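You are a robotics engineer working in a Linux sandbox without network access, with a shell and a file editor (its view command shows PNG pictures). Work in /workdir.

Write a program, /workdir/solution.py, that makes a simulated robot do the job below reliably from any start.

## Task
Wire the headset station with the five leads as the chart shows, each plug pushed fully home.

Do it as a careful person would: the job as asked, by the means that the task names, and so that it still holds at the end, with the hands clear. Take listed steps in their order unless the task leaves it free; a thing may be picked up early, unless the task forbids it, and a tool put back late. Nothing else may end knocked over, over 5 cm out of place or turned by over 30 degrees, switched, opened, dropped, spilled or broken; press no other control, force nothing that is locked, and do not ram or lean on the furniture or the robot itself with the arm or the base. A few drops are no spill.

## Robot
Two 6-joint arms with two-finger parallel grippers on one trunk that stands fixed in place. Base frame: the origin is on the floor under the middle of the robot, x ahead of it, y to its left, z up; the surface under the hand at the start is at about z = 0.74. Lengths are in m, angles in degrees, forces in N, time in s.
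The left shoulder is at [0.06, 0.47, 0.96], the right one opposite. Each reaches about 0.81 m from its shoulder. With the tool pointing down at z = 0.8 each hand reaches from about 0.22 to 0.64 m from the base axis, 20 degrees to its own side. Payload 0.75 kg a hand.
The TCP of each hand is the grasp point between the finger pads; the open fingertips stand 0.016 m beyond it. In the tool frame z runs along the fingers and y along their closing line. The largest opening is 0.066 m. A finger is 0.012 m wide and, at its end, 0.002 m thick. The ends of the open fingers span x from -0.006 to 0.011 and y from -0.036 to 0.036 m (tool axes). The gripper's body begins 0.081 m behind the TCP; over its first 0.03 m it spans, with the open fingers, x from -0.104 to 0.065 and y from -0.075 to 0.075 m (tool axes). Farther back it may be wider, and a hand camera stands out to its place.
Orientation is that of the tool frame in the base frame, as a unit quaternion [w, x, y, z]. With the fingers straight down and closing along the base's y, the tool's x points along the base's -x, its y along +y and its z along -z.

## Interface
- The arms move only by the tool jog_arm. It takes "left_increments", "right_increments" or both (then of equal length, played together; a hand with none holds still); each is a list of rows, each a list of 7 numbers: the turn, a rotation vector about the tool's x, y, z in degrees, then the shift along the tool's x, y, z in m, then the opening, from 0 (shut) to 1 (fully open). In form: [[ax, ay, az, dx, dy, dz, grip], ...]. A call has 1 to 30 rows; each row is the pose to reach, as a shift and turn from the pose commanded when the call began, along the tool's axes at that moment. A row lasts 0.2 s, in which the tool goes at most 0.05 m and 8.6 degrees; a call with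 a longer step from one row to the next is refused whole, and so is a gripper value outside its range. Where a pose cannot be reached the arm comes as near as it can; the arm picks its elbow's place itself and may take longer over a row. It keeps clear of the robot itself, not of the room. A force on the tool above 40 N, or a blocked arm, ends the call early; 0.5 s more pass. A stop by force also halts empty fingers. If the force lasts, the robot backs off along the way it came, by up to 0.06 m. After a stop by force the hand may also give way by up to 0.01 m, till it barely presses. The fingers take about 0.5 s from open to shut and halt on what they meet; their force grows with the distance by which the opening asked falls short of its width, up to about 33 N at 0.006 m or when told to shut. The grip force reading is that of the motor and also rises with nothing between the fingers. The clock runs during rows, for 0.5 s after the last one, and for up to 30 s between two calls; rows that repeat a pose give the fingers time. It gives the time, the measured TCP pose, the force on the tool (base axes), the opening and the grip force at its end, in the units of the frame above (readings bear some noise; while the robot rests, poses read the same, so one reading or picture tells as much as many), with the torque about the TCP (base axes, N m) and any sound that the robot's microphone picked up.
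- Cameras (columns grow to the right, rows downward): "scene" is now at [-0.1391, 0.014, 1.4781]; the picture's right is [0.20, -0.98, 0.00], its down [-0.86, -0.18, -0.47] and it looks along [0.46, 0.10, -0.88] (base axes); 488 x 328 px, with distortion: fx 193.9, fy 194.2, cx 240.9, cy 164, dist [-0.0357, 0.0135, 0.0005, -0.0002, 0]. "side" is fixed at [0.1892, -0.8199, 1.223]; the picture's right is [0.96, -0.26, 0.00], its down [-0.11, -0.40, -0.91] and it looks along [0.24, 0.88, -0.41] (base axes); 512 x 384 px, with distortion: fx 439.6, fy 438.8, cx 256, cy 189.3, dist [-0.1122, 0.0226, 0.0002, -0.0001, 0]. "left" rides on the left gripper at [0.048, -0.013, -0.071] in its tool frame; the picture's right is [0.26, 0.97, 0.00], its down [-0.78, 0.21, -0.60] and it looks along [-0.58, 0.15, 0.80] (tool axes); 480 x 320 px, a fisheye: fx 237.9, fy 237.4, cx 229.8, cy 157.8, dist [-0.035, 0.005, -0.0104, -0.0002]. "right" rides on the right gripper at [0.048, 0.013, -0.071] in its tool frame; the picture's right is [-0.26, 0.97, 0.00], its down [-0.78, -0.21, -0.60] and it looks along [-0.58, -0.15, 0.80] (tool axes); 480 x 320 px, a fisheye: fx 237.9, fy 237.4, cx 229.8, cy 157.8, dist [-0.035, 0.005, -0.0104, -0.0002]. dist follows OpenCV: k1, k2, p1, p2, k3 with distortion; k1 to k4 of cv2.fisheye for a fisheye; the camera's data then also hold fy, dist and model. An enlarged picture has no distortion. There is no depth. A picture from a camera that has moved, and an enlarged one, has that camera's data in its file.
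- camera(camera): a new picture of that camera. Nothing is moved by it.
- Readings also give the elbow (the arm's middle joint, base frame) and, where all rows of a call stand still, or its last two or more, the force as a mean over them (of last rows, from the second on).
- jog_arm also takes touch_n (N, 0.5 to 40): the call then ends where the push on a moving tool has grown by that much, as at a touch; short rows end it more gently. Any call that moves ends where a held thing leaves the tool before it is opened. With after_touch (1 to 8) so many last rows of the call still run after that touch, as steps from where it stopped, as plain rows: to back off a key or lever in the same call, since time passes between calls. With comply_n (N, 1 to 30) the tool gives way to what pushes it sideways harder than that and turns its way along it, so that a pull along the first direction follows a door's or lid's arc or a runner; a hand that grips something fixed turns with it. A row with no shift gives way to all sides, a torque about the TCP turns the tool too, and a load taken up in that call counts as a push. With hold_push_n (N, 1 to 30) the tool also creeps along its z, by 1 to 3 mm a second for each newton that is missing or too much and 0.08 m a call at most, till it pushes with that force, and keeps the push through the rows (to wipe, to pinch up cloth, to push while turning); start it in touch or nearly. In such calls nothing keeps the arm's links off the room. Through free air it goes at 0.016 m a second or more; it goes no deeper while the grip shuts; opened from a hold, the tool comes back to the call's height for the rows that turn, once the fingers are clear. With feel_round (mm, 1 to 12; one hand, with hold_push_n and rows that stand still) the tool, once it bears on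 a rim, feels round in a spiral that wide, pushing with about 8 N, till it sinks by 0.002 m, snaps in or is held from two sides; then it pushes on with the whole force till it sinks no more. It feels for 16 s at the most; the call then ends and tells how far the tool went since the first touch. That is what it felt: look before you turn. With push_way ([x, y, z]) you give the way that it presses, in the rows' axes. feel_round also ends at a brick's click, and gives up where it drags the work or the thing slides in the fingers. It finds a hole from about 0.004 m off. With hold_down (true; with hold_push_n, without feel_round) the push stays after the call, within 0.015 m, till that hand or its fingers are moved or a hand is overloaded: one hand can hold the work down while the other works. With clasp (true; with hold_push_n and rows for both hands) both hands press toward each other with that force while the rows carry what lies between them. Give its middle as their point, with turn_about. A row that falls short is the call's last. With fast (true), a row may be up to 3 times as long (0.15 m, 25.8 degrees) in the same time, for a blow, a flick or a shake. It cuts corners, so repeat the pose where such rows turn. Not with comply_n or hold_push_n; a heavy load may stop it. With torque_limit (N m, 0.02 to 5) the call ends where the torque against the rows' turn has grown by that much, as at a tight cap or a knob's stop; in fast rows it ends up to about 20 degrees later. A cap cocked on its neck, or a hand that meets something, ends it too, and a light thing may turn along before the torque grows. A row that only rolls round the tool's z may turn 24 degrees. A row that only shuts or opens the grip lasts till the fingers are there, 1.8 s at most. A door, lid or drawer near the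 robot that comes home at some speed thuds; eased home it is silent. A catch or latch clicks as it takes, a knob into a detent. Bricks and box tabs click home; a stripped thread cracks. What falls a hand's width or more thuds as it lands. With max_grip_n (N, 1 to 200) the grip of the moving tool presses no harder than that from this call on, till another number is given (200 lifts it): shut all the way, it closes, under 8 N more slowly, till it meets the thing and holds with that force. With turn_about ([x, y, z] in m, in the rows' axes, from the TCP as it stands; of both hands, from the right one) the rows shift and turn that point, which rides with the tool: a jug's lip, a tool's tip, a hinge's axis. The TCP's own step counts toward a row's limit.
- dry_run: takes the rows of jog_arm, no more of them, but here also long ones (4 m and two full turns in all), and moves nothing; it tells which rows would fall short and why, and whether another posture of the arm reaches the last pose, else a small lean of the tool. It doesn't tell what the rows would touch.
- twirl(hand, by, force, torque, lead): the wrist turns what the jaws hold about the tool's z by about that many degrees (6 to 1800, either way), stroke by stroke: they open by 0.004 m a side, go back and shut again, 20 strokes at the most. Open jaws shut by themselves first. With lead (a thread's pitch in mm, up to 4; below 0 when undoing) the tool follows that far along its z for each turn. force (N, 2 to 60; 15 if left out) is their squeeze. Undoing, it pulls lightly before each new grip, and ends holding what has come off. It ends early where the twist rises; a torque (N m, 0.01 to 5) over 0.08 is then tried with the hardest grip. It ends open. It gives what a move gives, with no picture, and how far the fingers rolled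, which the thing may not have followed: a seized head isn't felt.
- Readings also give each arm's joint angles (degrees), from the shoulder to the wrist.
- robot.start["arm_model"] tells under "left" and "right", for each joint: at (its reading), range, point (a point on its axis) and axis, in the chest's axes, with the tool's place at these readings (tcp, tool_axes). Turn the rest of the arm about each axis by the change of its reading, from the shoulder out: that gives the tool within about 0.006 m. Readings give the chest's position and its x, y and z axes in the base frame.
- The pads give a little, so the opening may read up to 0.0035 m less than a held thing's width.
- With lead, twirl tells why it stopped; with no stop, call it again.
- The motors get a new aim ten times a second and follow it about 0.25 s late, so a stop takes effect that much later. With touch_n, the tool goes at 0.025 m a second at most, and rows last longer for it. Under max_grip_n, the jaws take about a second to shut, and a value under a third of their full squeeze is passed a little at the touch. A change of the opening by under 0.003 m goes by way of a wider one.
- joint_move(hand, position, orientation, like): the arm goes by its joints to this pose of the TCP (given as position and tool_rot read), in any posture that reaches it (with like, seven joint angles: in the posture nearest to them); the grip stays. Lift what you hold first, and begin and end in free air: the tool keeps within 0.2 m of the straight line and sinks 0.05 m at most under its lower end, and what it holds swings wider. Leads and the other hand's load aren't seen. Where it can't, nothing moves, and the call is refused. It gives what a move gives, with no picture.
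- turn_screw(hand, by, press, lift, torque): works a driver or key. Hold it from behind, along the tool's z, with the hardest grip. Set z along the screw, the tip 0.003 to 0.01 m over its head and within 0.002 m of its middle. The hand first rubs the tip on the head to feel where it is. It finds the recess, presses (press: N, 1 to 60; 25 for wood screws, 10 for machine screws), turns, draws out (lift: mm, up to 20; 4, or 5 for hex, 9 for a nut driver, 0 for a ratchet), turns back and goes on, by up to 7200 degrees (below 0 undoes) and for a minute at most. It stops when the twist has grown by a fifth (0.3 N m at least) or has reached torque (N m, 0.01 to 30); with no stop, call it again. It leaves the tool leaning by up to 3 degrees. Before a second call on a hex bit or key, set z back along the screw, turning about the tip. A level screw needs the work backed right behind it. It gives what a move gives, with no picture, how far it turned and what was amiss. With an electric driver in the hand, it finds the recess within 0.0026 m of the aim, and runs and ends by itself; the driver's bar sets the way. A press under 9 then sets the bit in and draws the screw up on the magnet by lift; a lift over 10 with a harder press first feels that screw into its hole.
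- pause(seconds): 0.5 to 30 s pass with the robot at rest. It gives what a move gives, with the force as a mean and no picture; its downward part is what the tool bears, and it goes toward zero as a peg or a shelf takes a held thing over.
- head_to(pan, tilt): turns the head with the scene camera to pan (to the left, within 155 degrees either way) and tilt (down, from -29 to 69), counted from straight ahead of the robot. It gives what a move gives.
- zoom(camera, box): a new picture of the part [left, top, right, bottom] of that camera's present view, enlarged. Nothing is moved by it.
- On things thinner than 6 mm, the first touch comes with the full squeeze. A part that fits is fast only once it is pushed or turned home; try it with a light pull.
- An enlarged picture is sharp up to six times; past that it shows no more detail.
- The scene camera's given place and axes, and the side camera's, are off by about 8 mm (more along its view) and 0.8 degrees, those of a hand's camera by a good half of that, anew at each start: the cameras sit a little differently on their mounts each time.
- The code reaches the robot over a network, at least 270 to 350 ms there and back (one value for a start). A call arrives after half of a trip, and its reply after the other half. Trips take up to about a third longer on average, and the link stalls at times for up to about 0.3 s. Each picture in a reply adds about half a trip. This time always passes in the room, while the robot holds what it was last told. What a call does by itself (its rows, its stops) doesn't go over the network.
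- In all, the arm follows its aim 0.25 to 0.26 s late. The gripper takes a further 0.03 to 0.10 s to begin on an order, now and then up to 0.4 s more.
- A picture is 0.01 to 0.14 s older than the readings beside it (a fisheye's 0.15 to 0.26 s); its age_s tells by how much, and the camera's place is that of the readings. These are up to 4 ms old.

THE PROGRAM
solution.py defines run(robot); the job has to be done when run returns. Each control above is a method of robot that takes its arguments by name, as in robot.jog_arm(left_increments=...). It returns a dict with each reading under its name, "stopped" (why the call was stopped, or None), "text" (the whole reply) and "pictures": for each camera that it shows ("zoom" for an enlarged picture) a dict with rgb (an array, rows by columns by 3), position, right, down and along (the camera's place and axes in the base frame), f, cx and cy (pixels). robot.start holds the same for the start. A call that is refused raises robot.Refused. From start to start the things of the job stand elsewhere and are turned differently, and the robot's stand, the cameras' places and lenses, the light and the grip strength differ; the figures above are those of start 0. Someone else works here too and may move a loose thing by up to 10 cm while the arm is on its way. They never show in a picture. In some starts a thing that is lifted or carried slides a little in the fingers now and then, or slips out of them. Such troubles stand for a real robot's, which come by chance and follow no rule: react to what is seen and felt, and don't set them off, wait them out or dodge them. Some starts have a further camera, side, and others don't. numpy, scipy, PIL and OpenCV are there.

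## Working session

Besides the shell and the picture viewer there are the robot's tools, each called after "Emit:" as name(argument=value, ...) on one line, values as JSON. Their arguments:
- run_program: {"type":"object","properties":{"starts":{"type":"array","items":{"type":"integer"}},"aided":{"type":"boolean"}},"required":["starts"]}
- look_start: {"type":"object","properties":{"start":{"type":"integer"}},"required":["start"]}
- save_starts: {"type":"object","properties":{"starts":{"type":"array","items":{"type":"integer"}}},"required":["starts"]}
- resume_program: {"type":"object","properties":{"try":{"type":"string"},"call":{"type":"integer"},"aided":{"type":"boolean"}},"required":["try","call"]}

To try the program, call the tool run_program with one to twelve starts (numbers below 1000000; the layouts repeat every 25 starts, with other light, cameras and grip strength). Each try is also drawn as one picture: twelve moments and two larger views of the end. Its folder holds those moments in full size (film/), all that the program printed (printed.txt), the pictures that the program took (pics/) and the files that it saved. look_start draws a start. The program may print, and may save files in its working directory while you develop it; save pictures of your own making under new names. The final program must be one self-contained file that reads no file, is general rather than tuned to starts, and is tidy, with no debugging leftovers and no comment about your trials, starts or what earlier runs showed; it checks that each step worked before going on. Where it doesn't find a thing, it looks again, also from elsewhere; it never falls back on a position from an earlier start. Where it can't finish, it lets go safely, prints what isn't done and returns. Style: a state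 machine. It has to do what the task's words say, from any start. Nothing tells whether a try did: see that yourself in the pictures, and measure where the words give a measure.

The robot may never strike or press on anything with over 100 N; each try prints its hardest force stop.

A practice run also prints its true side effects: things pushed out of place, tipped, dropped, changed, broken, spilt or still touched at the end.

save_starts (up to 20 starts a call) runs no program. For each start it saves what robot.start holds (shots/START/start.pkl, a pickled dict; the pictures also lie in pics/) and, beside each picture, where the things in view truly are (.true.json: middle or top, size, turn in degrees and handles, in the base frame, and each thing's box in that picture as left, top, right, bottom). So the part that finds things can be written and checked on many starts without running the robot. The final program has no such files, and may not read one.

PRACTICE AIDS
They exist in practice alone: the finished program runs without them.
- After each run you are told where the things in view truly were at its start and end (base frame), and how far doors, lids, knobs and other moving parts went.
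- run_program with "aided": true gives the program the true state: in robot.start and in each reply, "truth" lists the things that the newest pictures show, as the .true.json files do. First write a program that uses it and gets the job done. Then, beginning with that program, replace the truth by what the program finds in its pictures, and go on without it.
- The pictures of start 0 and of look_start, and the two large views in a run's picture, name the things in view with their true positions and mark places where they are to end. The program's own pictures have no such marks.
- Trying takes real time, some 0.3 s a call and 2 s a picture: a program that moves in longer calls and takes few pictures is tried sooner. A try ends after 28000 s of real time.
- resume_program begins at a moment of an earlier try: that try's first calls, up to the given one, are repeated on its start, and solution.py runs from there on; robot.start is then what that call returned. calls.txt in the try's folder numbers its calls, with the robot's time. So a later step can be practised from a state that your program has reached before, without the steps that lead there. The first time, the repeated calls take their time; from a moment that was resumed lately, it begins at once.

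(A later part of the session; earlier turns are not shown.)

Emit:
run_program(starts=[111,1017,1074,1022,1029,112,113,114,115,116,118,119], aided=true)

```text
start 111: the program ran to its end; ended at 1930 s after 775 calls; force stops 5, the hardest at 59 N; side effects: none; picture: runs/036_start111/film.png
truly, at the start (base frame, m): white lead middle [0.308, -0.042, 0.743]; white plug middle [0.396, 0.005, 0.744], turned -73.0 degrees; white plug middle [0.408, -0.018, 0.746], turned -58.0 degrees; red lead middle [0.376, -0.404, 0.743]; red plug middle [0.456, -0.336, 0.746], turned -63.0 degrees; red plug middle [0.478, -0.379, 0.746], turned -63.0 degrees; black lead middle [0.38, 0.137, 0.743]; black plug middle [0.48, 0.202, 0.745], turned -69.0 degrees; black plug middle [0.497, 0.157, 0.745], turned -69.0 degrees; blue lead middle [0.4, 0.29, 0.743]; blue plug middle [0.504, 0.301, 0.745], turned -97.0 degrees; blue plug middle [0.498, 0.253, 0.745], turned -97.0 degrees; yellow lead middle [0.398, -0.092, 0.745]; yellow plug middle [0.496, -0.126, 0.746], turned -121.0 degrees; yellow plug middle [0.473, -0.168, 0.746], turned -123.0 degrees
truly, at the end (base frame, m): white lead middle [0.445, 0.253, 0.753]; white plug middle [0.52, 0.305, 0.769], turned -90.0 degrees; white plug middle [0.518, 0.189, 0.768], turned -85.0 degrees; red lead middle [0.42, 0.09, 0.756]; red plug middle [0.52, 0.139, 0.768], turned -90.0 degrees; red plug middle [0.52, 0.04, 0.768], turned -91.0 degrees; black lead middle [0.429, -0.106, 0.754]; black plug middle [0.518, -0.208, 0.768], turned -95.0 degrees; black plug middle [0.519, -0.01, 0.767], turned -90.0 degrees; blue lead middle [0.42, -0.103, 0.757]; blue plug middle [0.519, -0.06, 0.769],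 turned -90.0 degrees; blue plug middle [0.519, -0.158, 0.768], turned -90.0 degrees; yellow lead middle [0.426, -0.306, 0.76]; yellow plug middle [0.523, -0.262, 0.768], turned -91.0 degrees; yellow plug middle [0.523, -0.38, 0.768], turned -90.0 degrees
yellow lead, mini computer LAN: the plug has come out of its socket
yellow lead, router LAN: the plug is not fully home
white lead, charger INPUT: no plug to be had in the views so far
white lead, charger INPUT: the plug is to be drawn out by its lead
white lead, charger INPUT: no plug to be had in the views so far
blue lead, link unit USB: the plug has come out of its socket
blue lead, mini computer USB: the plug has come out of its socket
yellow lead, router LAN: the plug has come out of its socket
white lead, charger INPUT: no plug to be had in the views so far
white lead, charger INPUT: the plug is to be drawn out by its lead
yellow lead, router LAN: the fingers have not shut on the plug alone
blue lead, link unit USB: the fingers have not shut on the plug alone
white lead, charger INPUT: no plug to be had in the views so far

start 1017: the program ran to its end; ended at 1091 s after 409 calls; force stops 0; side effects: none; picture: runs/036_start1017/film.png
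truly, at the start (base frame, m): white lead middle [0.304, 0.069, 0.743]; white plug middle [0.406, 0.08, 0.744], turned -97.0 degrees; white plug middle [0.403, 0.032, 0.745], turned -97.0 degrees; red lead middle [0.31, -0.194, 0.743]; red plug middle [0.415, -0.196, 0.746], turned -104.0 degrees; red plug middle [0.404, -0.243, 0.746], turned -104.0 degrees; black lead middle [0.292, 0.257, 0.743]; black plug middle [0.408, 0.229, 0.745], turned -115.0 degrees; black plug middle [0.387, 0.186, 0.745], turned -115.0 degrees; blue lead middle [0.33, 0.404, 0.743]; blue plug middle [0.432, 0.38, 0.745], turned -116.0 degrees; blue plug middle [0.411, 0.337, 0.745], turned -116.0 degrees; yellow lead middle [0.265, -0.078, 0.743]; yellow plug middle [0.37, -0.092, 0.746], turned -111.0 degrees; yellow plug middle [0.352, -0.137, 0.746], turned -111.0 degrees; wiring chart middle [0.751, 0.019, 0.873], turned -89.0 degrees
truly, at the end (base frame, m): white lead middle [0.371, 0.297, 0.756]; white plug middle [0.469, 0.354, 0.768], turned -87.0 degrees; white plug middle [0.469, 0.241, 0.769], turned -90.0 degrees; red lead middle [0.378, 0.14, 0.759]; red plug middle [0.47, 0.09, 0.769], turned -92.0 degrees; red plug middle [0.47, 0.189, 0.768], turned -90.0 degrees; black lead middle [0.363, -0.059, 0.755]; black plug middle [0.469, 0.04, 0.768], turned -90.0 degrees; black plug middle [0.469, -0.16, 0.768], turned -90.0 degrees; blue lead middle [0.369, -0.059, 0.756]; blue plug middle [0.469, -0.01, 0.768], turned -89.0 degrees; blue plug middle [0.469, -0.108, 0.769], turned -90.0 degrees; yellow lead middle [0.374, -0.271, 0.756]; yellow plug middle [0.473, -0.212, 0.768], turned -90.0 degrees; yellow plug middle [0.473, -0.33, 0.768], turned -90.0 degrees

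start 1074: the program ran to its end; ended at 1580 s after 597 calls; force stops 1, the hardest at 40 N; side effects: none; picture: runs/036_start1074/film.png
truly, at the start (base frame, m): white lead middle [0.312, 0.041, 0.743]; white plug middle [0.414, 0.029, 0.745], turned -110.0 degrees; white plug middle [0.4, -0.018, 0.745], turned -112.0 degrees; red lead middle [0.279, -0.199, 0.743]; red plug middle [0.383, -0.183, 0.746], turned -95.0 degrees; red plug middle [0.379, -0.231, 0.746], turned -94.0 degrees; black lead middle [0.356, 0.109, 0.744]; black plug middle [0.451, 0.18, 0.745], turned -64.0 degrees; black plug middle [0.472, 0.137, 0.745], turned -66.0 degrees; blue lead middle [0.287, 0.369, 0.743]; blue plug middle [0.39, 0.351, 0.745], turned -113.0 degrees; blue plug middle [0.372, 0.307, 0.745], turned -113.0 degrees; yellow lead middle [0.333, -0.119, 0.743]; yellow plug middle [0.432, -0.085, 0.746], turned -85.0 degrees; yellow plug middle [0.437, -0.133, 0.746], turned -85.0 degrees; wiring chart middle [0.739, -0.015, 0.873], turned -88.0 degrees
truly, at the end (base frame, m): white lead middle [0.371, 0.297, 0.757]; white plug middle [0.469, 0.354, 0.768], turned -87.0 degrees; white plug middle [0.469, 0.241, 0.769], turned -90.0 degrees; red lead middle [0.37, 0.14, 0.756]; red plug middle [0.47, 0.189, 0.768], turned -90.0 degrees; red plug middle [0.47, 0.091, 0.768], turned -91.0 degrees; black lead middle [0.363, -0.06, 0.755]; black plug middle [0.468, 0.039, 0.769], turned -88.0 degrees; black plug middle [0.469, -0.159, 0.768], turned -92.0 degrees; blue lead middle [0.385, -0.077, 0.772]; blue plug middle [0.469, -0.01, 0.768], turned -90.0 degrees; blue plug middle [0.469, -0.108, 0.769], turned -90.0 degrees; yellow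 lead middle [0.374, -0.271, 0.755]; yellow plug middle [0.473, -0.212, 0.768], turned -90.0 degrees; yellow plug middle [0.473, -0.33, 0.768], turned -90.0 degrees
blue lead, mini computer USB: the plug doesn't go in

start 1022: the program ran to its end; ended at 1184 s after 443 calls; force stops 0; side effects: none; picture: runs/036_start1022/film.png
truly, at the start (base frame, m): white lead middle [0.379, 0.052, 0.743]; white plug middle [0.464, 0.108, 0.744], turned -74.0 degrees; white plug middle [0.484, 0.064, 0.745], turned -70.0 degrees; red lead middle [0.295, -0.175, 0.743]; red plug middle [0.394, -0.141, 0.746], turned -84.0 degrees; red plug middle [0.399, -0.188, 0.746], turned -84.0 degrees; black lead middle [0.276, 0.272, 0.743]; black plug middle [0.388, 0.232, 0.745], turned -121.0 degrees; black plug middle [0.363, 0.191, 0.745], turned -121.0 degrees; blue lead middle [0.358, 0.425, 0.743]; blue plug middle [0.439, 0.492, 0.745], turned -64.0 degrees; blue plug middle [0.461, 0.449, 0.745], turned -64.0 degrees; yellow lead middle [0.349, 0.004, 0.745]; yellow plug middle [0.452, 0.012, 0.747], turned -100.0 degrees; yellow plug middle [0.447, -0.044, 0.746], turned -105.0 degrees
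truly, at the end (base frame, m): white lead middle [0.421, 0.396, 0.757]; white plug middle [0.519, 0.454, 0.768], turned -87.0 degrees; white plug middle [0.519, 0.341, 0.769], turned -90.0 degrees; red lead middle [0.42, 0.24, 0.757]; red plug middle [0.52, 0.289, 0.769], turned -90.0 degrees; red plug middle [0.52, 0.19, 0.769], turned -90.0 degrees; black lead middle [0.413, 0.04, 0.755]; black plug middle [0.519, 0.14, 0.768], turned -88.0 degrees; black plug middle [0.519, -0.06, 0.768], turned -91.0 degrees; blue lead middle [0.429, 0.043, 0.757]; blue plug middle [0.519, -0.007, 0.769], turned -91.0 degrees; blue plug middle [0.519, 0.09, 0.769], turned -89.0 degrees; yellow lead middle [0.424, -0.169, 0.755]; yellow plug middle [0.523, -0.112, 0.769], turned -90.0 degrees; yellow plug middle [0.523, -0.229, 0.768], turned -91.0 degrees

start 1029: the program ran to its end; ended at 1350 s after 506 calls; force stops 0; side effects: none; picture: runs/036_start1029/film.png
truly, at the start (base frame, m): white lead middle [0.349, -0.076, 0.742]; white plug middle [0.446, -0.071, 0.744], turned -91.0 degrees; white plug middle [0.449, -0.119, 0.745], turned -91.0 degrees; red lead middle [0.348, -0.361, 0.743]; red plug middle [0.421, -0.286, 0.746], turned -57.0 degrees; red plug middle [0.447, -0.326, 0.746], turned -57.0 degrees; black lead middle [0.28, 0.17, 0.743]; black plug middle [0.398, 0.154, 0.745], turned -110.0 degrees; black plug middle [0.382, 0.108, 0.745], turned -110.0 degrees; blue lead middle [0.286, 0.298, 0.743]; blue plug middle [0.384, 0.337, 0.745], turned -82.0 degrees; blue plug middle [0.391, 0.289, 0.745], turned -82.0 degrees; yellow lead middle [0.28, -0.192, 0.743]; yellow plug middle [0.355, -0.119, 0.746], turned -59.0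 degrees; yellow plug middle [0.38, -0.16, 0.746], turned -59.0 degrees
truly, at the end (base frame, m): white lead middle [0.373, 0.309, 0.756]; white plug middle [0.47, 0.355, 0.767], turned -89.0 degrees; white plug middle [0.469, 0.241, 0.769], turned -90.0 degrees; red lead middle [0.37, 0.139, 0.76]; red plug middle [0.47, 0.09, 0.769], turned 89.0 degrees; red plug middle [0.47, 0.189, 0.769], turned 90.0 degrees; black lead middle [0.363, -0.06, 0.755]; black plug middle [0.469, 0.04, 0.768], turned -89.0 degrees; black plug middle [0.469, -0.16, 0.768], turned -92.0 degrees; blue lead middle [0.426, -0.094, 0.759]; blue plug middle [0.469, -0.011, 0.768], turned -89.0 degrees; blue plug middle [0.469, -0.108, 0.768], turned -90.0 degrees; yellow lead middle [0.374, -0.272, 0.755]; yellow plug middle [0.473, -0.212, 0.768], turned -90.0 degrees; yellow plug middle [0.472, -0.331, 0.768], turned -88.0 degrees

start 112: the program ran to its end; ended at 1058 s after 397 calls; force stops 0; side effects: none; picture: runs/036_start112/film.png
truly, at the start (base frame, m): white lead middle [0.279, 0.017, 0.743]; white plug middle [0.355, 0.085, 0.744], turned -62.0 degrees; white plug middle [0.381, 0.045, 0.745], turned -62.0 degrees; red lead middle [0.308, -0.301, 0.743]; red plug middle [0.389, -0.234, 0.746], turned -64.0 degrees; red plug middle [0.41, -0.277, 0.746], turned -64.0 degrees; black lead middle [0.305, 0.121, 0.743]; black plug middle [0.41, 0.178, 0.745], turned -73.0 degrees; black plug middle [0.424, 0.132, 0.745], turned -73.0 degrees; blue lead middle [0.344, 0.332, 0.743]; blue plug middle [0.449, 0.342, 0.745], turned -98.0 degrees; blue plug middle [0.443, 0.295, 0.745], turned -98.0 degrees; yellow lead middle [0.312, -0.096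, 0.743]; yellow plug middle [0.414, -0.072, 0.746], turned -90.0 degrees; yellow plug middle [0.414, -0.12, 0.746], turned -90.0 degrees; wiring chart middle [0.725, 0.056, 0.873], turned -86.0 degrees
truly, at the end (base frame, m): white lead middle [0.371, 0.297, 0.757]; white plug middle [0.469, 0.354, 0.768], turned -87.0 degrees; white plug middle [0.469, 0.241, 0.769], turned -90.0 degrees; red lead middle [0.379, 0.141, 0.758]; red plug middle [0.47, 0.09, 0.769], turned -91.0 degrees; red plug middle [0.47, 0.189, 0.769], turned -90.0 degrees; black lead middle [0.363, -0.059, 0.756]; black plug middle [0.469, 0.04, 0.769], turned -89.0 degrees; black plug middle [0.469, -0.159, 0.769], turned -91.0 degrees; blue lead middle [0.369, -0.059, 0.756]; blue plug middle [0.469, -0.01, 0.769], turned -89.0 degrees; blue plug middle [0.469, -0.108, 0.768], turned -90.0 degrees; yellow lead middle [0.374, -0.271, 0.755]; yellow plug middle [0.473, -0.212, 0.768], turned -90.0 degrees; yellow plug middle [0.473, -0.33, 0.768], turned -90.0 degrees

start 113: the program ran to its end; ended at 1173 s after 430 calls; force stops 0; side effects: none; picture: runs/036_start113/film.png
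truly, at the start (base frame, m): white lead middle [0.357, 0.001, 0.743]; white plug middle [0.456, 0.026, 0.744], turned -89.0 degrees; white plug middle [0.46, -0.022, 0.745], turned -89.0 degrees; red lead middle [0.369, -0.298, 0.743]; red plug middle [0.469, -0.266, 0.746], turned -85.0 degrees; red plug middle [0.473, -0.314, 0.746], turned -85.0 degrees; black lead middle [0.355, 0.107, 0.743]; black plug middle [0.469, 0.142, 0.745], turned -85.0 degrees; black plug middle [0.474, 0.094, 0.745], turned -85.0 degrees; blue lead middle [0.417, 0.403, 0.743]; blue plug middle [0.512, 0.358, 0.745], turned -129.0 degrees; blue plug middle [0.483, 0.32, 0.745], turned -128.0 degrees; yellow lead middle [0.381, -0.14, 0.743]; yellow plug middle [0.463, -0.074, 0.746], turned -64.0 degrees; yellow plug middle [0.483, -0.117, 0.746], turned -64.0 degrees; wiring chart middle [0.791, -0.006, 0.873], turned -90.0 degrees
truly, at the end (base frame, m): white lead middle [0.421, 0.296, 0.756]; white plug middle [0.519, 0.354, 0.768], turned -87.0 degrees; white plug middle [0.519, 0.241, 0.769], turned -90.0 degrees; red lead middle [0.429, 0.141, 0.759]; red plug middle [0.52, 0.09, 0.769], turned -91.0 degrees; red plug middle [0.52, 0.189, 0.768], turned -90.0 degrees; black lead middle [0.413, -0.061, 0.755]; black plug middle [0.519, 0.04, 0.768], turned -89.0 degrees; black plug middle [0.519, -0.16, 0.768], turned -91.0 degrees; blue lead middle [0.419, -0.059, 0.756]; blue plug middle [0.519, -0.01, 0.768], turned -90.0 degrees; blue plug middle [0.519, -0.108, 0.768], turned -90.0 degrees; yellow lead middle [0.424, -0.271, 0.755]; yellow plug middle [0.523, -0.212, 0.768], turned -90.0 degrees; yellow plug middle [0.523, -0.33, 0.768], turned -90.0 degrees

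start 114: the program ran to its end; ended at 1067 s after 389 calls; force stops 0; side effects: none; picture: runs/036_start114/film.png
truly, at the start (base frame, m): white lead middle [0.396, 0.012, 0.742]; white plug middle [0.477, 0.081, 0.744], turned -82.0 degrees; white plug middle [0.487, 0.034, 0.745], turned -82.0 degrees; red lead middle [0.416, -0.309, 0.743]; red plug middle [0.508, -0.259, 0.746], turned -74.0 degrees; red plug middle [0.521, -0.305, 0.746], turned -74.0 degrees; black lead middle [0.276, 0.106, 0.743]; black plug middle [0.393, 0.082, 0.745], turned -114.0 degrees; black plug middle [0.374, 0.038, 0.745], turned -114.0 degrees; blue lead middle [0.286, 0.231, 0.743]; blue plug middle [0.384, 0.27, 0.745], turned -81.0 degrees; blue plug middle [0.391, 0.223, 0.745], turned -81.0 degrees; yellow lead middle [0.328, -0.233, 0.743]; yellow plug middle [0.414, -0.172, 0.746], turned -68.0 degrees; yellow plug middle [0.432, -0.216, 0.746], turned -68.0 degrees
truly, at the end (base frame, m): white lead middle [0.437, 0.259, 0.763]; white plug middle [0.52, 0.305, 0.769], turned -90.0 degrees; white plug middle [0.518, 0.192, 0.768], turned -93.0 degrees; red lead middle [0.428, 0.09, 0.758]; red plug middle [0.519, 0.041, 0.769], turned -93.0 degrees; red plug middle [0.52, 0.139, 0.768], turned -90.0 degrees; black lead middle [0.413, -0.109, 0.755]; black plug middle [0.519, -0.01, 0.768], turned -90.0 degrees; black plug middle [0.519, -0.21, 0.769], turned -92.0 degrees; blue lead middle [0.419, -0.108, 0.756]; blue plug middle [0.519, -0.06, 0.768], turned -91.0 degrees; blue plug middle [0.519, -0.158, 0.768], turned -91.0 degrees; yellow lead middle [0.424, -0.321, 0.756]; yellow plug middle [0.523, -0.262, 0.768], turned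 -90.0 degrees; yellow plug middle [0.522, -0.38, 0.768], turned -90.0 degrees

start 115: the program ran to its end; ended at 1207 s after 448 calls; force stops 0; side effects: none; picture: runs/036_start115/film.png
truly, at the start (base frame, m): white lead middle [0.353, -0.061, 0.743]; white plug middle [0.447, -0.021, 0.744], turned -80.0 degrees; white plug middle [0.458, -0.068, 0.745], turned -80.0 degrees; red lead middle [0.377, -0.298, 0.743]; red plug middle [0.482, -0.304, 0.746], turned -107.0 degrees; red plug middle [0.468, -0.35, 0.746], turned -107.0 degrees; black lead middle [0.336, 0.096, 0.743]; black plug middle [0.435, 0.163, 0.745], turned -68.0 degrees; black plug middle [0.453, 0.119, 0.745], turned -68.0 degrees; blue lead middle [0.345, 0.344, 0.743]; blue plug middle [0.447, 0.32, 0.745], turned -117.0 degrees; blue plug middle [0.425, 0.277, 0.745], turned -117.0 degrees; yellow lead middle [0.381, -0.209, 0.743]; yellow plug middle [0.454, -0.134, 0.746], turned -57.0 degrees; yellow plug middle [0.48, -0.174, 0.746], turned -57.0 degrees
truly, at the end (base frame, m): white lead middle [0.421, 0.246, 0.756]; white plug middle [0.519, 0.304, 0.768], turned -87.0 degrees; white plug middle [0.519, 0.191, 0.768], turned -90.0 degrees; red lead middle [0.429, 0.09, 0.758]; red plug middle [0.52, 0.04, 0.768], turned -89.0 degrees; red plug middle [0.52, 0.139, 0.769], turned -90.0 degrees; black lead middle [0.431, -0.108, 0.755]; black plug middle [0.519, -0.21, 0.768], turned -91.0 degrees; black plug middle [0.519, -0.011, 0.768], turned -89.0 degrees; blue lead middle [0.428, -0.111, 0.76]; blue plug middle [0.519, -0.158, 0.768], turned -91.0 degrees; blue plug middle [0.519, -0.06, 0.768], turned -90.0 degrees; yellow lead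 middle [0.424, -0.321, 0.755]; yellow plug middle [0.523, -0.262, 0.768], turned -90.0 degrees; yellow plug middle [0.523, -0.38, 0.768], turned -90.0 degrees

start 116: the program ran to its end; ended at 1194 s after 443 calls; force stops 0; side effects: none; picture: runs/036_start116/film.png
truly, at the start (base frame, m): white lead middle [0.371, 0.108, 0.743]; white plug middle [0.473, 0.094, 0.744], turned -111.0 degrees; white plug middle [0.458, 0.048, 0.745], turned -111.0 degrees; red lead middle [0.266, -0.098, 0.743]; red plug middle [0.367, -0.071, 0.746], turned -88.0 degrees; red plug middle [0.369, -0.119, 0.746], turned -88.0 degrees; black lead middle [0.354, 0.241, 0.743]; black plug middle [0.462, 0.29, 0.745], turned -77.0 degrees; black plug middle [0.473, 0.244, 0.745], turned -77.0 degrees; blue lead middle [0.308, 0.418, 0.743]; blue plug middle [0.411, 0.44, 0.745], turned -91.0 degrees; blue plug middle [0.41, 0.392, 0.745], turned -91.0 degrees; yellow lead middle [0.29, 0.006, 0.743]; yellow plug middle [0.388, 0.045, 0.746], turned -82.0 degrees; yellow plug middle [0.395, -0.003, 0.746], turned -81.0 degrees
truly, at the end (base frame, m): white lead middle [0.421, 0.395, 0.756]; white plug middle [0.519, 0.454, 0.768], turned -87.0 degrees; white plug middle [0.519, 0.341, 0.769], turned -90.0 degrees; red lead middle [0.42, 0.24, 0.757]; red plug middle [0.52, 0.289, 0.769], turned -90.0 degrees; red plug middle [0.52, 0.19, 0.769], turned -90.0 degrees; black lead middle [0.413, 0.04, 0.755]; black plug middle [0.519, 0.14, 0.768], turned -89.0 degrees; black plug middle [0.519, -0.06, 0.769], turned -91.0 degrees; blue lead middle [0.419, 0.041, 0.756]; blue plug middle [0.519, 0.09, 0.768], turned -90.0 degrees; blue plug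 middle [0.519, -0.008, 0.768], turned -90.0 degrees; yellow lead middle [0.424, -0.171, 0.755]; yellow plug middle [0.523, -0.112, 0.768], turned -90.0 degrees; yellow plug middle [0.523, -0.23, 0.768], turned -91.0 degrees

start 118: the program ran to its end; ended at 1267 s after 469 calls; force stops 0; side effects: none; picture: runs/036_start118/film.png
truly, at the start (base frame, m): white lead middle [0.344, 0.017, 0.743]; white plug middle [0.441, 0.05, 0.744], turned -85.0 degrees; white plug middle [0.448, 0.002, 0.745], turned -85.0 degrees; red lead middle [0.334, -0.299, 0.743]; red plug middle [0.433, -0.266, 0.746], turned -85.0 degrees; red plug middle [0.437, -0.314, 0.746], turned -85.0 degrees; black lead middle [0.324, 0.212, 0.743]; black plug middle [0.433, 0.165, 0.745], turned -125.0 degrees; black plug middle [0.406, 0.126, 0.745], turned -125.0 degrees; blue lead middle [0.347, 0.31, 0.743]; blue plug middle [0.452, 0.316, 0.745], turned -100.0 degrees; blue plug middle [0.444, 0.268, 0.745], turned -100.0 degrees; yellow lead middle [0.326, -0.072, 0.743]; yellow plug middle [0.428, -0.048, 0.746], turned -90.0 degrees; yellow plug middle [0.428, -0.096, 0.746], turned -90.0 degrees
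truly, at the end (base frame, m): white lead middle [0.421, 0.297, 0.756]; white plug middle [0.519, 0.354, 0.768], turned -88.0 degrees; white plug middle [0.519, 0.241, 0.769], turned -90.0 degrees; red lead middle [0.429, 0.141, 0.759]; red plug middle [0.52, 0.09, 0.769], turned -91.0 degrees; red plug middle [0.52, 0.189, 0.769], turned -90.0 degrees; black lead middle [0.413, -0.061, 0.755]; black plug middle [0.519, 0.04, 0.768], turned -89.0 degrees; black plug middle [0.519, -0.16, 0.768], turned -91.0 degrees; blue lead middle [0.419, -0.059, 0.756]; blue plug middle [0.519, -0.01, 0.768], turned -90.0 degrees; blue plug middle [0.519, -0.108, 0.769], turned -90.0 degrees; yellow lead middle [0.424, -0.271, 0.755]; yellow plug middle [0.523, -0.212, 0.768], turned -90.0 degrees; yellow plug middle [0.523, -0.33, 0.768], turned -90.0 degrees

start 119: the program ran to its end; ended at 1113 s after 402 calls; force stops 0; side effects: none; picture: runs/036_start119/film.png
truly, at the start (base frame, m): white lead middle [0.324, 0.133, 0.743]; white plug middle [0.423, 0.16, 0.744], turned -88.0 degrees; white plug middle [0.428, 0.113, 0.745], turned -88.0 degrees; red lead middle [0.388, -0.313, 0.743]; red plug middle [0.472, -0.25, 0.746], turned -67.0 degrees; red plug middle [0.491, -0.294, 0.746], turned -67.0 degrees; black lead middle [0.307, 0.257, 0.743]; black plug middle [0.43, 0.248, 0.745], turned -126.0 degrees; black plug middle [0.402, 0.209, 0.745], turned -126.0 degrees; blue lead middle [0.25, 0.311, 0.742]; blue plug middle [0.343, 0.361, 0.745], turned -75.0 degrees; blue plug middle [0.355, 0.314, 0.745], turned -75.0 degrees; yellow lead middle [0.374, -0.022, 0.743]; yellow plug middle [0.471, -0.062, 0.746], turned -126.0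 degrees; yellow plug middle [0.443, -0.101, 0.746], turned -126.0 degrees
truly, at the end (base frame, m): white lead middle [0.421, 0.346, 0.757]; white plug middle [0.519, 0.404, 0.768], turned -85.0 degrees; white plug middle [0.519, 0.291, 0.769], turned -90.0 degrees; red lead middle [0.429, 0.191, 0.758]; red plug middle [0.52, 0.14, 0.769], turned -91.0 degrees; red plug middle [0.52, 0.239, 0.768], turned -90.0 degrees; black lead middle [0.415, -0.02, 0.757]; black plug middle [0.519, 0.09, 0.769], turned -90.0 degrees; black plug middle [0.519, -0.11, 0.769], turned -90.0 degrees; blue lead middle [0.419, -0.006, 0.756]; blue plug middle [0.519, 0.04, 0.769], turned -90.0 degrees; blue plug middle [0.519, -0.058, 0.768], turned -91.0 degrees; yellow lead middle [0.424, -0.222, 0.755]; yellow plug middle [0.523, -0.162, 0.768], turned -90.0 degrees; yellow plug middle [0.522, -0.28, 0.768], turned -90.0 degrees
```

```bash
cd /workdir && ls src && wc -l src/*.py
```

```text
00_head.py
10_geometry.py
15_kinematics.py
20_view.py
25_glyphs.py
30_faces.py
35_hand.py
40_plugs.py
42_station.py
45_table.py
47_leads.py
50_arm.py
55_cameras.py
60_plan.py
70_wiring.py
90_run.py
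    22 src/00_head.py
    78 src/10_geometry.py
    78 src/15_kinematics.py
   190 src/20_view.py
    27 src/25_glyphs.py
   175 src/30_faces.py
    39 src/35_hand.py
   132 src/40_plugs.py
   107 src/42_station.py
   234 src/45_table.py
   101 src/47_leads.py
   143 src/50_arm.py
    68 src/55_cameras.py
   203 src/60_plan.py
   612 src/70_wiring.py
     2 src/90_run.py
  2211 total
```

```bash
cd /workdir && cat src/45_table.py
```

```text
# ---------------------------------------------------------------------------------------------
# Finding things on the table
# ---------------------------------------------------------------------------------------------

@functools.cache
def plug_probes(plug):
    """Points of a lying plug, from its middle: on its body, along its lead, clear of it, ahead of it."""
    length, width, height = np.array(plug.body) * [0.5, 0.5, 0.5 if not plug.round else 0.2]
    body = np.vstack([box(np.linspace(2.5 - length, length - 2.5, 5), (1.5 - width, 0, width - 1.5), [height - 0.5]),
                      box((7 - length, length - 7), (2 - width, width - 2), [3 - height])])
    lead = np.vstack([box([-length - back], np.array([-1, 0, 1]) * max(back / 9, 1.3), [1])
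                      for back in (6, 10, 14, 19, 25, 31)])
    beyond = box(length + plug.tip[0] + np.array([2, 5, 8, 11]), (-1.3, 0, 1.3), [0])
    beside = np.vstack([box(np.linspace(2 - length, length - 2, 4), [width + 3], (-height, height)),
                        box((-length - 4, -length - 8), [7.5], (-height, height)),
                        box([length + 3.5], [width - 1], (-height, height))])
    clear = np.vstack([beside, beside * [1, -1, 1]])
    return [(points * MM).astype(np.float32) for points in (body, lead, clear, beyond)]


def plug_score(body, lead, clear, beyond):
    """How well the tints at the probes agree with a plug, from 0 to 1; a row for each pose."""
    level = np.maximum(np.median(body, axis=1, keepdims=True), 1.0)

    def share(values, gain):
        return np.minimum(gain * values / level, 1).mean(axis=1)

    lead, beyond = (values.reshape(len(values), -1, 3).max(axis=2) for values in (lead, beyond))
    sides = [share(side, 1) for side in np.split(clear.reshape(len(clear), -1, 2).min(axis=2), 2, axis=1)]
    crowded = 0.75 * np.minimum(*sides) + 0.25 * np.maximum(*sides)
    return share(body, 1.4) ** 2 * (0.4 + 0.6 * share(lead, 1.6)) - crowded - 0.15 * share(beyond, 1.6)


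class Tabletop:
    """What a view shows of the table: for each colour of lead, how surely each pixel has it."""

    def __init__(self, view, station, nearest):
        """Nearest: the least x at which the view shows the table."""
        self.view, self.station = view, station
        places = view.on_level(TABLE)
        solids = [apply(inverse(view.pose), solid) for solid in station.solids()]
        hidden = view.hidden | view.covered([solid for solid in solids if solid[:, 2].min() > 0.01], 2)
        self.seen = (hidden == 0) & (places[..., 0] > nearest) & station.faces(places)
        self.seen[[0, -1]] = self.seen[:, [0, -1]] = False
        self.gap = station.gap(places).astype(np.float32)
        middle = view.on_level(TABLE, np.array([view.width, view.height]) / 2)
        self.scale = view.f / np.linalg.norm(middle - view.pose[:3, 3])
        red, green, blue = np.moveaxis(self.contrast(), -1, 0)
        light, chroma = (red + green + blue) / 3, np.maximum(np.abs(red - green), np.abs(blue - green))
        bright = np.minimum(light, self.narrow(light, 45))

        def above(value, low, high, most=1.0):
            return np.clip((value - low) / (high - low), 0, most)

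        self.tints = {"blue": above(blue - red, 0.3, 0.6, 1.5),
                      "red": above(red - green, 0.3, 0.6, 1.5),
                      "yellow": above(green - blue, 0.35, 0.7, 1.5) * above(green - red, -0.6, -0.4),
                      "white": above(bright, 0.08, 0.24, 2.5) * above(-chroma, -0.3, -0.15),
                      "black": above(-light, 0.25, 0.55, 4.0) * above(-chroma, -0.4, -0.25)}
        unlike_shade = [tint - 0.4 * (colour == "black") for colour, tint in self.tints.items()]
        self.anything = (np.max(unlike_shade, axis=0).clip(0, 1) * self.seen).astype(np.float32)

    def contrast(self):
        """The logarithm of each pixel's colour less that of the table, which darkens toward the devices."""
        logs, known = np.log(self.view.smooth + 6), self.seen[::4, ::4]
        if known.sum() < 20:
            return 0 * logs
        u, v = np.meshgrid(np.linspace(-0.5, 0.5, self.view.width), np.linspace(-0.5, 0.5, self.view.height))
        shades = [np.exp(-self.gap / breadth) for breadth in (0.012, 0.04)]
        terms = np.stack([np.ones_like(u), u, v, u * u, u * v, v * v, *shades], axis=-1)
        rows, values = terms[::4, ::4][known], logs[::4, ::4][known]
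        usual = np.vstack([np.median(values, axis=0), np.zeros((5, 3)), np.full((2, 3), -0.15)])
        shading, firmness = usual, np.diag([0, 1, 1, 3, 3, 3, 1, 1])
        for tolerance in (0.3, 0.2, 0.15, 0.1, 0.1):
            error = np.linalg.norm(values - rows @ shading, axis=1, keepdims=True)
            weighted = (rows / (1 + (error / tolerance) ** 2) ** 2).T
            shading = np.linalg.solve(weighted @ rows + firmness, weighted @ values + firmness @ usual)
        return (logs - terms @ shading).astype(np.float32)

    def clutter(self, points, apart_from=None):
        """For each row of points of the base frame, the share behind which a lead or plug shows."""
        anything = self.anything
        if apart_from is not None:
            placed = inverse(self.view.pose) @ apart_from.pose
            own = [apply(placed, solid) for solid in plug_with_lead(apart_from.shape)]
            anything = anything * (1 - self.view.covered(own, max(0.6 * MM * self.view.f / own[0][0, 2], 1)))
        return sample(anything, self.view.pixels_of(points)).mean(axis=1)

    def shows(self, points):
        return self.view.visible(self.view.pixels_of(points), ~self.seen)

    def tint(self, colour):
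        return np.where(self.seen, self.tints[colour], 0.45).astype(np.float32)

    def narrow(self, image, millimetres):
        """What stands out in an image and is no wider than that, unlike shade or a lamp's glare."""
        size = round(millimetres * MM * self.scale) | 1
        return cv2.morphologyEx(image, cv2.MORPH_TOPHAT, np.ones((size, size)))

    def strands(self, colour):
        """The tint of what is as thin as a lead."""
        return self.narrow(self.tint(colour), 10) * self.seen

    def strands_at(self, colour, places):
        """The same, from 0 to 1, at places on the table; it is highest along the middle of a lead."""
        pixels = self.view.pixels_of(places)
        strands = cv2.GaussianBlur(self.narrow(self.tints[colour], 10).clip(0, 1), (0, 0), 0.8 * MM * self.scale)
        return sample(strands, pixels) * self.view.visible(pixels)

    def seeds(self, colour, near):
        """Where something of a colour lies that is thicker than a lead; first what is near a place, if given."""
        view = self.view
        thick = cv2.distanceTransform((self.tint(colour) > 0.5).astype(np.uint8), cv2.DIST_L2, 3)
        v, u = np.nonzero((thick >= 0.9 * cv2.dilate(thick, np.ones((3, 3)))) & (thick > 1))
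        places = view.on_level(TABLE + 6 * MM, np.stack([u, v], axis=1))
        radii = thick[v, u] * apply(inverse(view.pose), places)[:, 2] / view.f
        merit = np.where(radii > 3 * MM, np.minimum(radii, 10 * MM) + np.minimum(self.gap[v, u], 0.03) / 5, 0)
        if near is not None:
            merit /= 1 + np.linalg.norm(places - near, axis=1) / 0.05
        seeds = []
        while len(seeds) < 14 and merit.any():
            seeds.append(places[merit.argmax()])
            merit[np.linalg.norm(places - seeds[-1], axis=1) < 13 * MM] = 0
        return seeds

    def plugs(self, colour, shape, near=None):
        """The likely plugs of a colour and shape that lie on the table, best first."""
        tint, found = self.tint(colour), []
        in_the_open, strands = tint * np.clip(self.gap / 0.015 - 0.5, 0, 1), self.strands(colour)
        shifts = box(range(-14, 15, 2), range(-14, 15, 2), [shape.body[2] / 2 - 6]) * MM
        turns = turn("z", np.arange(0, 360, 6))
        for seed in self.seeds(colour, near):
            values = []
            for probes, image in zip(plug_probes(shape), (tint, strands, in_the_open, strands)):
                pixels = self.view.pixels_of((seed + shifts)[:, None, None] + (turns @ probes.T).transpose(0, 2, 1))
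                values.append(sample(image, pixels.reshape(-1, len(probes), 2)))
            behind = (seed + shifts[:, None] - 0.035 * turns[:, :, 0]).reshape(-1, 3)
            score = plug_score(*values) + np.tile(0.03 * (turns[:, 0, 0] - 1), len(shifts)) - 0.18 * shape.tipped
            score -= 0.5 * np.clip(1 - self.station.gap(behind) / 0.04, 0, 1)
            for _ in range(2):
                shift, way = divmod(int(score.argmax()), len(turns))
                middle = pose(seed + shifts[shift], turns[way])
                found.append(Lying(shape, middle @ ahead(shape.body[0] / 2), float(score.max())))
                score[np.repeat(np.linalg.norm(shifts - shifts[shift], axis=1) < 11 * MM, len(turns))] = 0
        return distinct([lying for lying in found if lying.score > 0.3])

    def stretches(self, colour):
        """Pieces of a lead that run toward the devices; those score best that have nothing beside them."""
        strands = self.strands(colour).clip(0, 1)
        v, u = np.nonzero(strands > 0.8)
        if len(u) == 0:
            return []
        places = self.view.on_level(TABLE + 3 * MM, np.stack([u, v], axis=1)[::len(u) // 1500 + 1])
        poses = pose(places[:, None], turn("z", np.arange(-60, 61, 8))).reshape(-1, 4, 4)
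        along = np.arange(-12, 13, 3)
        scores = sample(strands, self.view.pixels_of(apply(poses, box(along, (-1, 0, 1), [0]) * MM))).mean(axis=1)
        scores -= 2 * self.clutter(apply(poses, box(along, (-12, -9, -6, 6, 9, 12), [0]) * MM))
        found = []
        while scores.max() > 0.3:
            middle = poses[scores.argmax()]
            found.append(Lying(STRETCH, middle @ ahead(STRETCH.body[0] / 2), float(scores.max())))
            scores[np.linalg.norm((poses - middle)[:, :3, 3], axis=1) < 10 * MM] = 0
        return found

    def fitted(self, tint, guess, scale=0.0, change=pose()):
        """A plug fitted by its edges, from a guess changed about its middle and shifted along the line of sight."""
        view, shape, half = self.view, guess.shape, ahead(guess.shape.body[0] / 2)
        start = inverse(view.pose) @ guess.pose @ inverse(half) @ change
        start = pose(scale * start[:3, 3]) @ start @ half
        fit = fit_plug(view, shape, start, start, spread(15, [4, 5, 15]))
        rim = outline(view, fit.pose, plug_solids(shape)[0], view.hidden, 0)
        if fit.count < 30 or len(rim.points) < 20:
            return Lying(shape, guess.pose, 0.0)
        inside, outside = (sample(tint, view.project(apply(fit.pose, rim.points + rim.across * step * MM))[None]).mean()
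                           for step in (-1.5, 2))
        middle = view.pose @ fit.pose @ inverse(half)
        lead, tip = (sample(tint, view.pixels_of(apply(middle, points)).reshape(-1, 3, 2)).max(axis=1).mean()
                     for points in plug_probes(shape)[1::2])
        pitch, roll = np.degrees(np.arcsin(middle[2, :2])) * [-1, 1]
        roll *= not shape.round
        height = (middle[2, 3] - TABLE) / MM - shape.body[2] / 2
        odd = 0.04 * shape.tipped + 0.003 * math.hypot(pitch, roll) + 0.04 * max(abs(height - 2) - 10, 0)
        score = fit.share * min(0.5 + 0.7 * inside, 1) - 0.2 * outside - 0.1 * (1 - lead + tip) - odd
        turned = turn("zyx", heading(middle), pitch * (abs(pitch) > 7), roll * (abs(roll) > 12))
        return Lying(shape, pose(middle[:3, 3], turned) @ half, score)

    def measure(self, colour, guesses, rank):
        """The best ranking plug that lies about as guessed; its score tells how well edges and colour agree."""
        tint = self.tint(colour).clip(0, 1)
        tried = [(max((self.fitted(tint, guess, scale) for scale in (-0.07, 0, 0.06)), key=rank), guess)
                 for guess in guesses]
        tried.sort(key=lambda pair: -rank(pair[0]) - pair[1].score / 2)
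        fits = [fit for fit, _ in tried]
        changes, score = [pose(rotation=turn("z", 180))], max(fit.score for fit in fits)
        if score < 0.86:
            changes += [pose(rotation=turn("x", roll)) for roll in (-22, 22)]
        if score < 0.75:
            changes += [ahead(shift) for shift in range(-18, 19, 6)]
            changes += [pose(shift) for shift in box((-9, 0, 9), (-10, -5, 5, 10), [0]) * MM]
            changes += [pose(rotation=turn("y", pitch)) for pitch in (-14, 14)]
        for (fit, guess), change, scale in itertools.product(tried[:3], changes, (-0.04, 0.03)):
            fits.append(self.fitted(tint, fit if fit.score > 0.65 else guess, scale, change))
        best = max(fits, key=rank)
        return max([best, self.fitted(tint, best)], key=rank)


def distinct(found):
    """Lying plugs, best first, without those that overlap a better one."""
    best = []
    for lying in sorted(found, key=lambda lying: -lying.score):
        if not any(other.overlaps(lying) for other in best):
            best.append(lying)
    return best


def find_link_unit(view):
    """The middle of the blue case in a wide view of the table, or None."""
    places = view.on_level(TABLE + SOCKET_HEIGHT)
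    near = (np.abs(places[..., 0] - 0.57) < 0.17) & (np.abs(places[..., 1]) < 0.45)
    logs = np.log(view.smooth + 6)
    blue = logs[..., 2] - logs[..., 0]
    blue = (blue - np.median(blue[near])) * near
    mask = (blue > np.clip(0.45 * cv2.GaussianBlur(blue, (0, 0), 0.02 * view.f).max(), 0.12, 0.35)).astype(np.uint8)
    for operation in (cv2.MORPH_CLOSE, cv2.MORPH_OPEN):
        mask = cv2.morphologyEx(mask, operation, np.ones((3, 3)))
    contours, _ = cv2.findContours(mask, cv2.RETR_EXTERNAL, cv2.CHAIN_APPROX_SIMPLE)
    if not contours:
        return None
    moments = cv2.moments(cv2.convexHull(max(contours, key=cv2.contourArea)))
    if moments["m00"] < 0.006 * view.f ** 2:
        return None
    return view.on_level(TABLE + SOCKET_HEIGHT, np.array([moments["m10"], moments["m01"]]) / moments["m00"])
```

```bash
cd /workdir && cat runs/036_start1074/printed.txt | head -100; ls runs/036_start1074 | head; cat summ.py
```

```text
blue lead, mini computer USB: the plug doesn't go in
calls.txt
film
film.png
moves.pkl
out.txt
pics
printed.txt
s
solution.py
v
import sys,re,glob
for d in sorted(sum([glob.glob(f'runs/{a}*') for a in sys.argv[1:] if a[0]!='-'],[])):
    L=open(d+'/out.txt').read().split('\n'); print('==',d); cur=''; out=[]
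    for l in L:
        m=re.match(r'\[(\d+) t(\d+) r(\d+)\] (\w+) ?(.*)',l)
        if m:
            c,t,r,s,i=m.groups()
            if s=='grasp':
                if cur: out.append(cur)
                i=re.sub(r"Hold\(side='(.)\w+', tilt=(\S+), back=(\S+)\)",r'\1 \2 \3',i).replace(' lead,','').replace('spot None ','').replace(' computer','').replace(' unit','').replace('power supply','psu')
                i=re.sub(r'(\d)\.\d*([ \]])',lambda m:m[1]+m[2],i.split('cost')[1][5:]).join([i.split('cost')[0]+i.split('cost')[1][:5],''])
                cur=f'{c}: {re.sub(" +"," ",i)} |'
            elif s in('push','put_down','give_back','search','release','take_out'): cur+=' '+{'push':'p','put_down':'down','release':'OK'}.get(s,s)
        elif l.startswith('     held') and 'OK' not in l: cur+=' x'
        elif l.startswith('     gap '): w=l.split(); cur+=f' g#{w[1]}:{w[3]}:'+(w[-1] if w[-1]=='None' else '%.1f'%float(w[-1]))
        elif l.startswith('!!'): cur+='\n    '+l.replace(' lead,','')
        elif l.startswith('   >>'): cur+=' '+('STOP' if 'force' in l else 'REACH' if 'reach' in l else '')+''.join(w.upper() for w in re.findall('pop|thud|click|crack',l))
        elif l.startswith(('END','logfail')): cur+='\n'+l
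    out.append(cur)
    for o in out:
        if '-b' not in sys.argv or not re.search(r'\| +(p +OK|down)$',o): print(re.sub(' +',' ',o))
```

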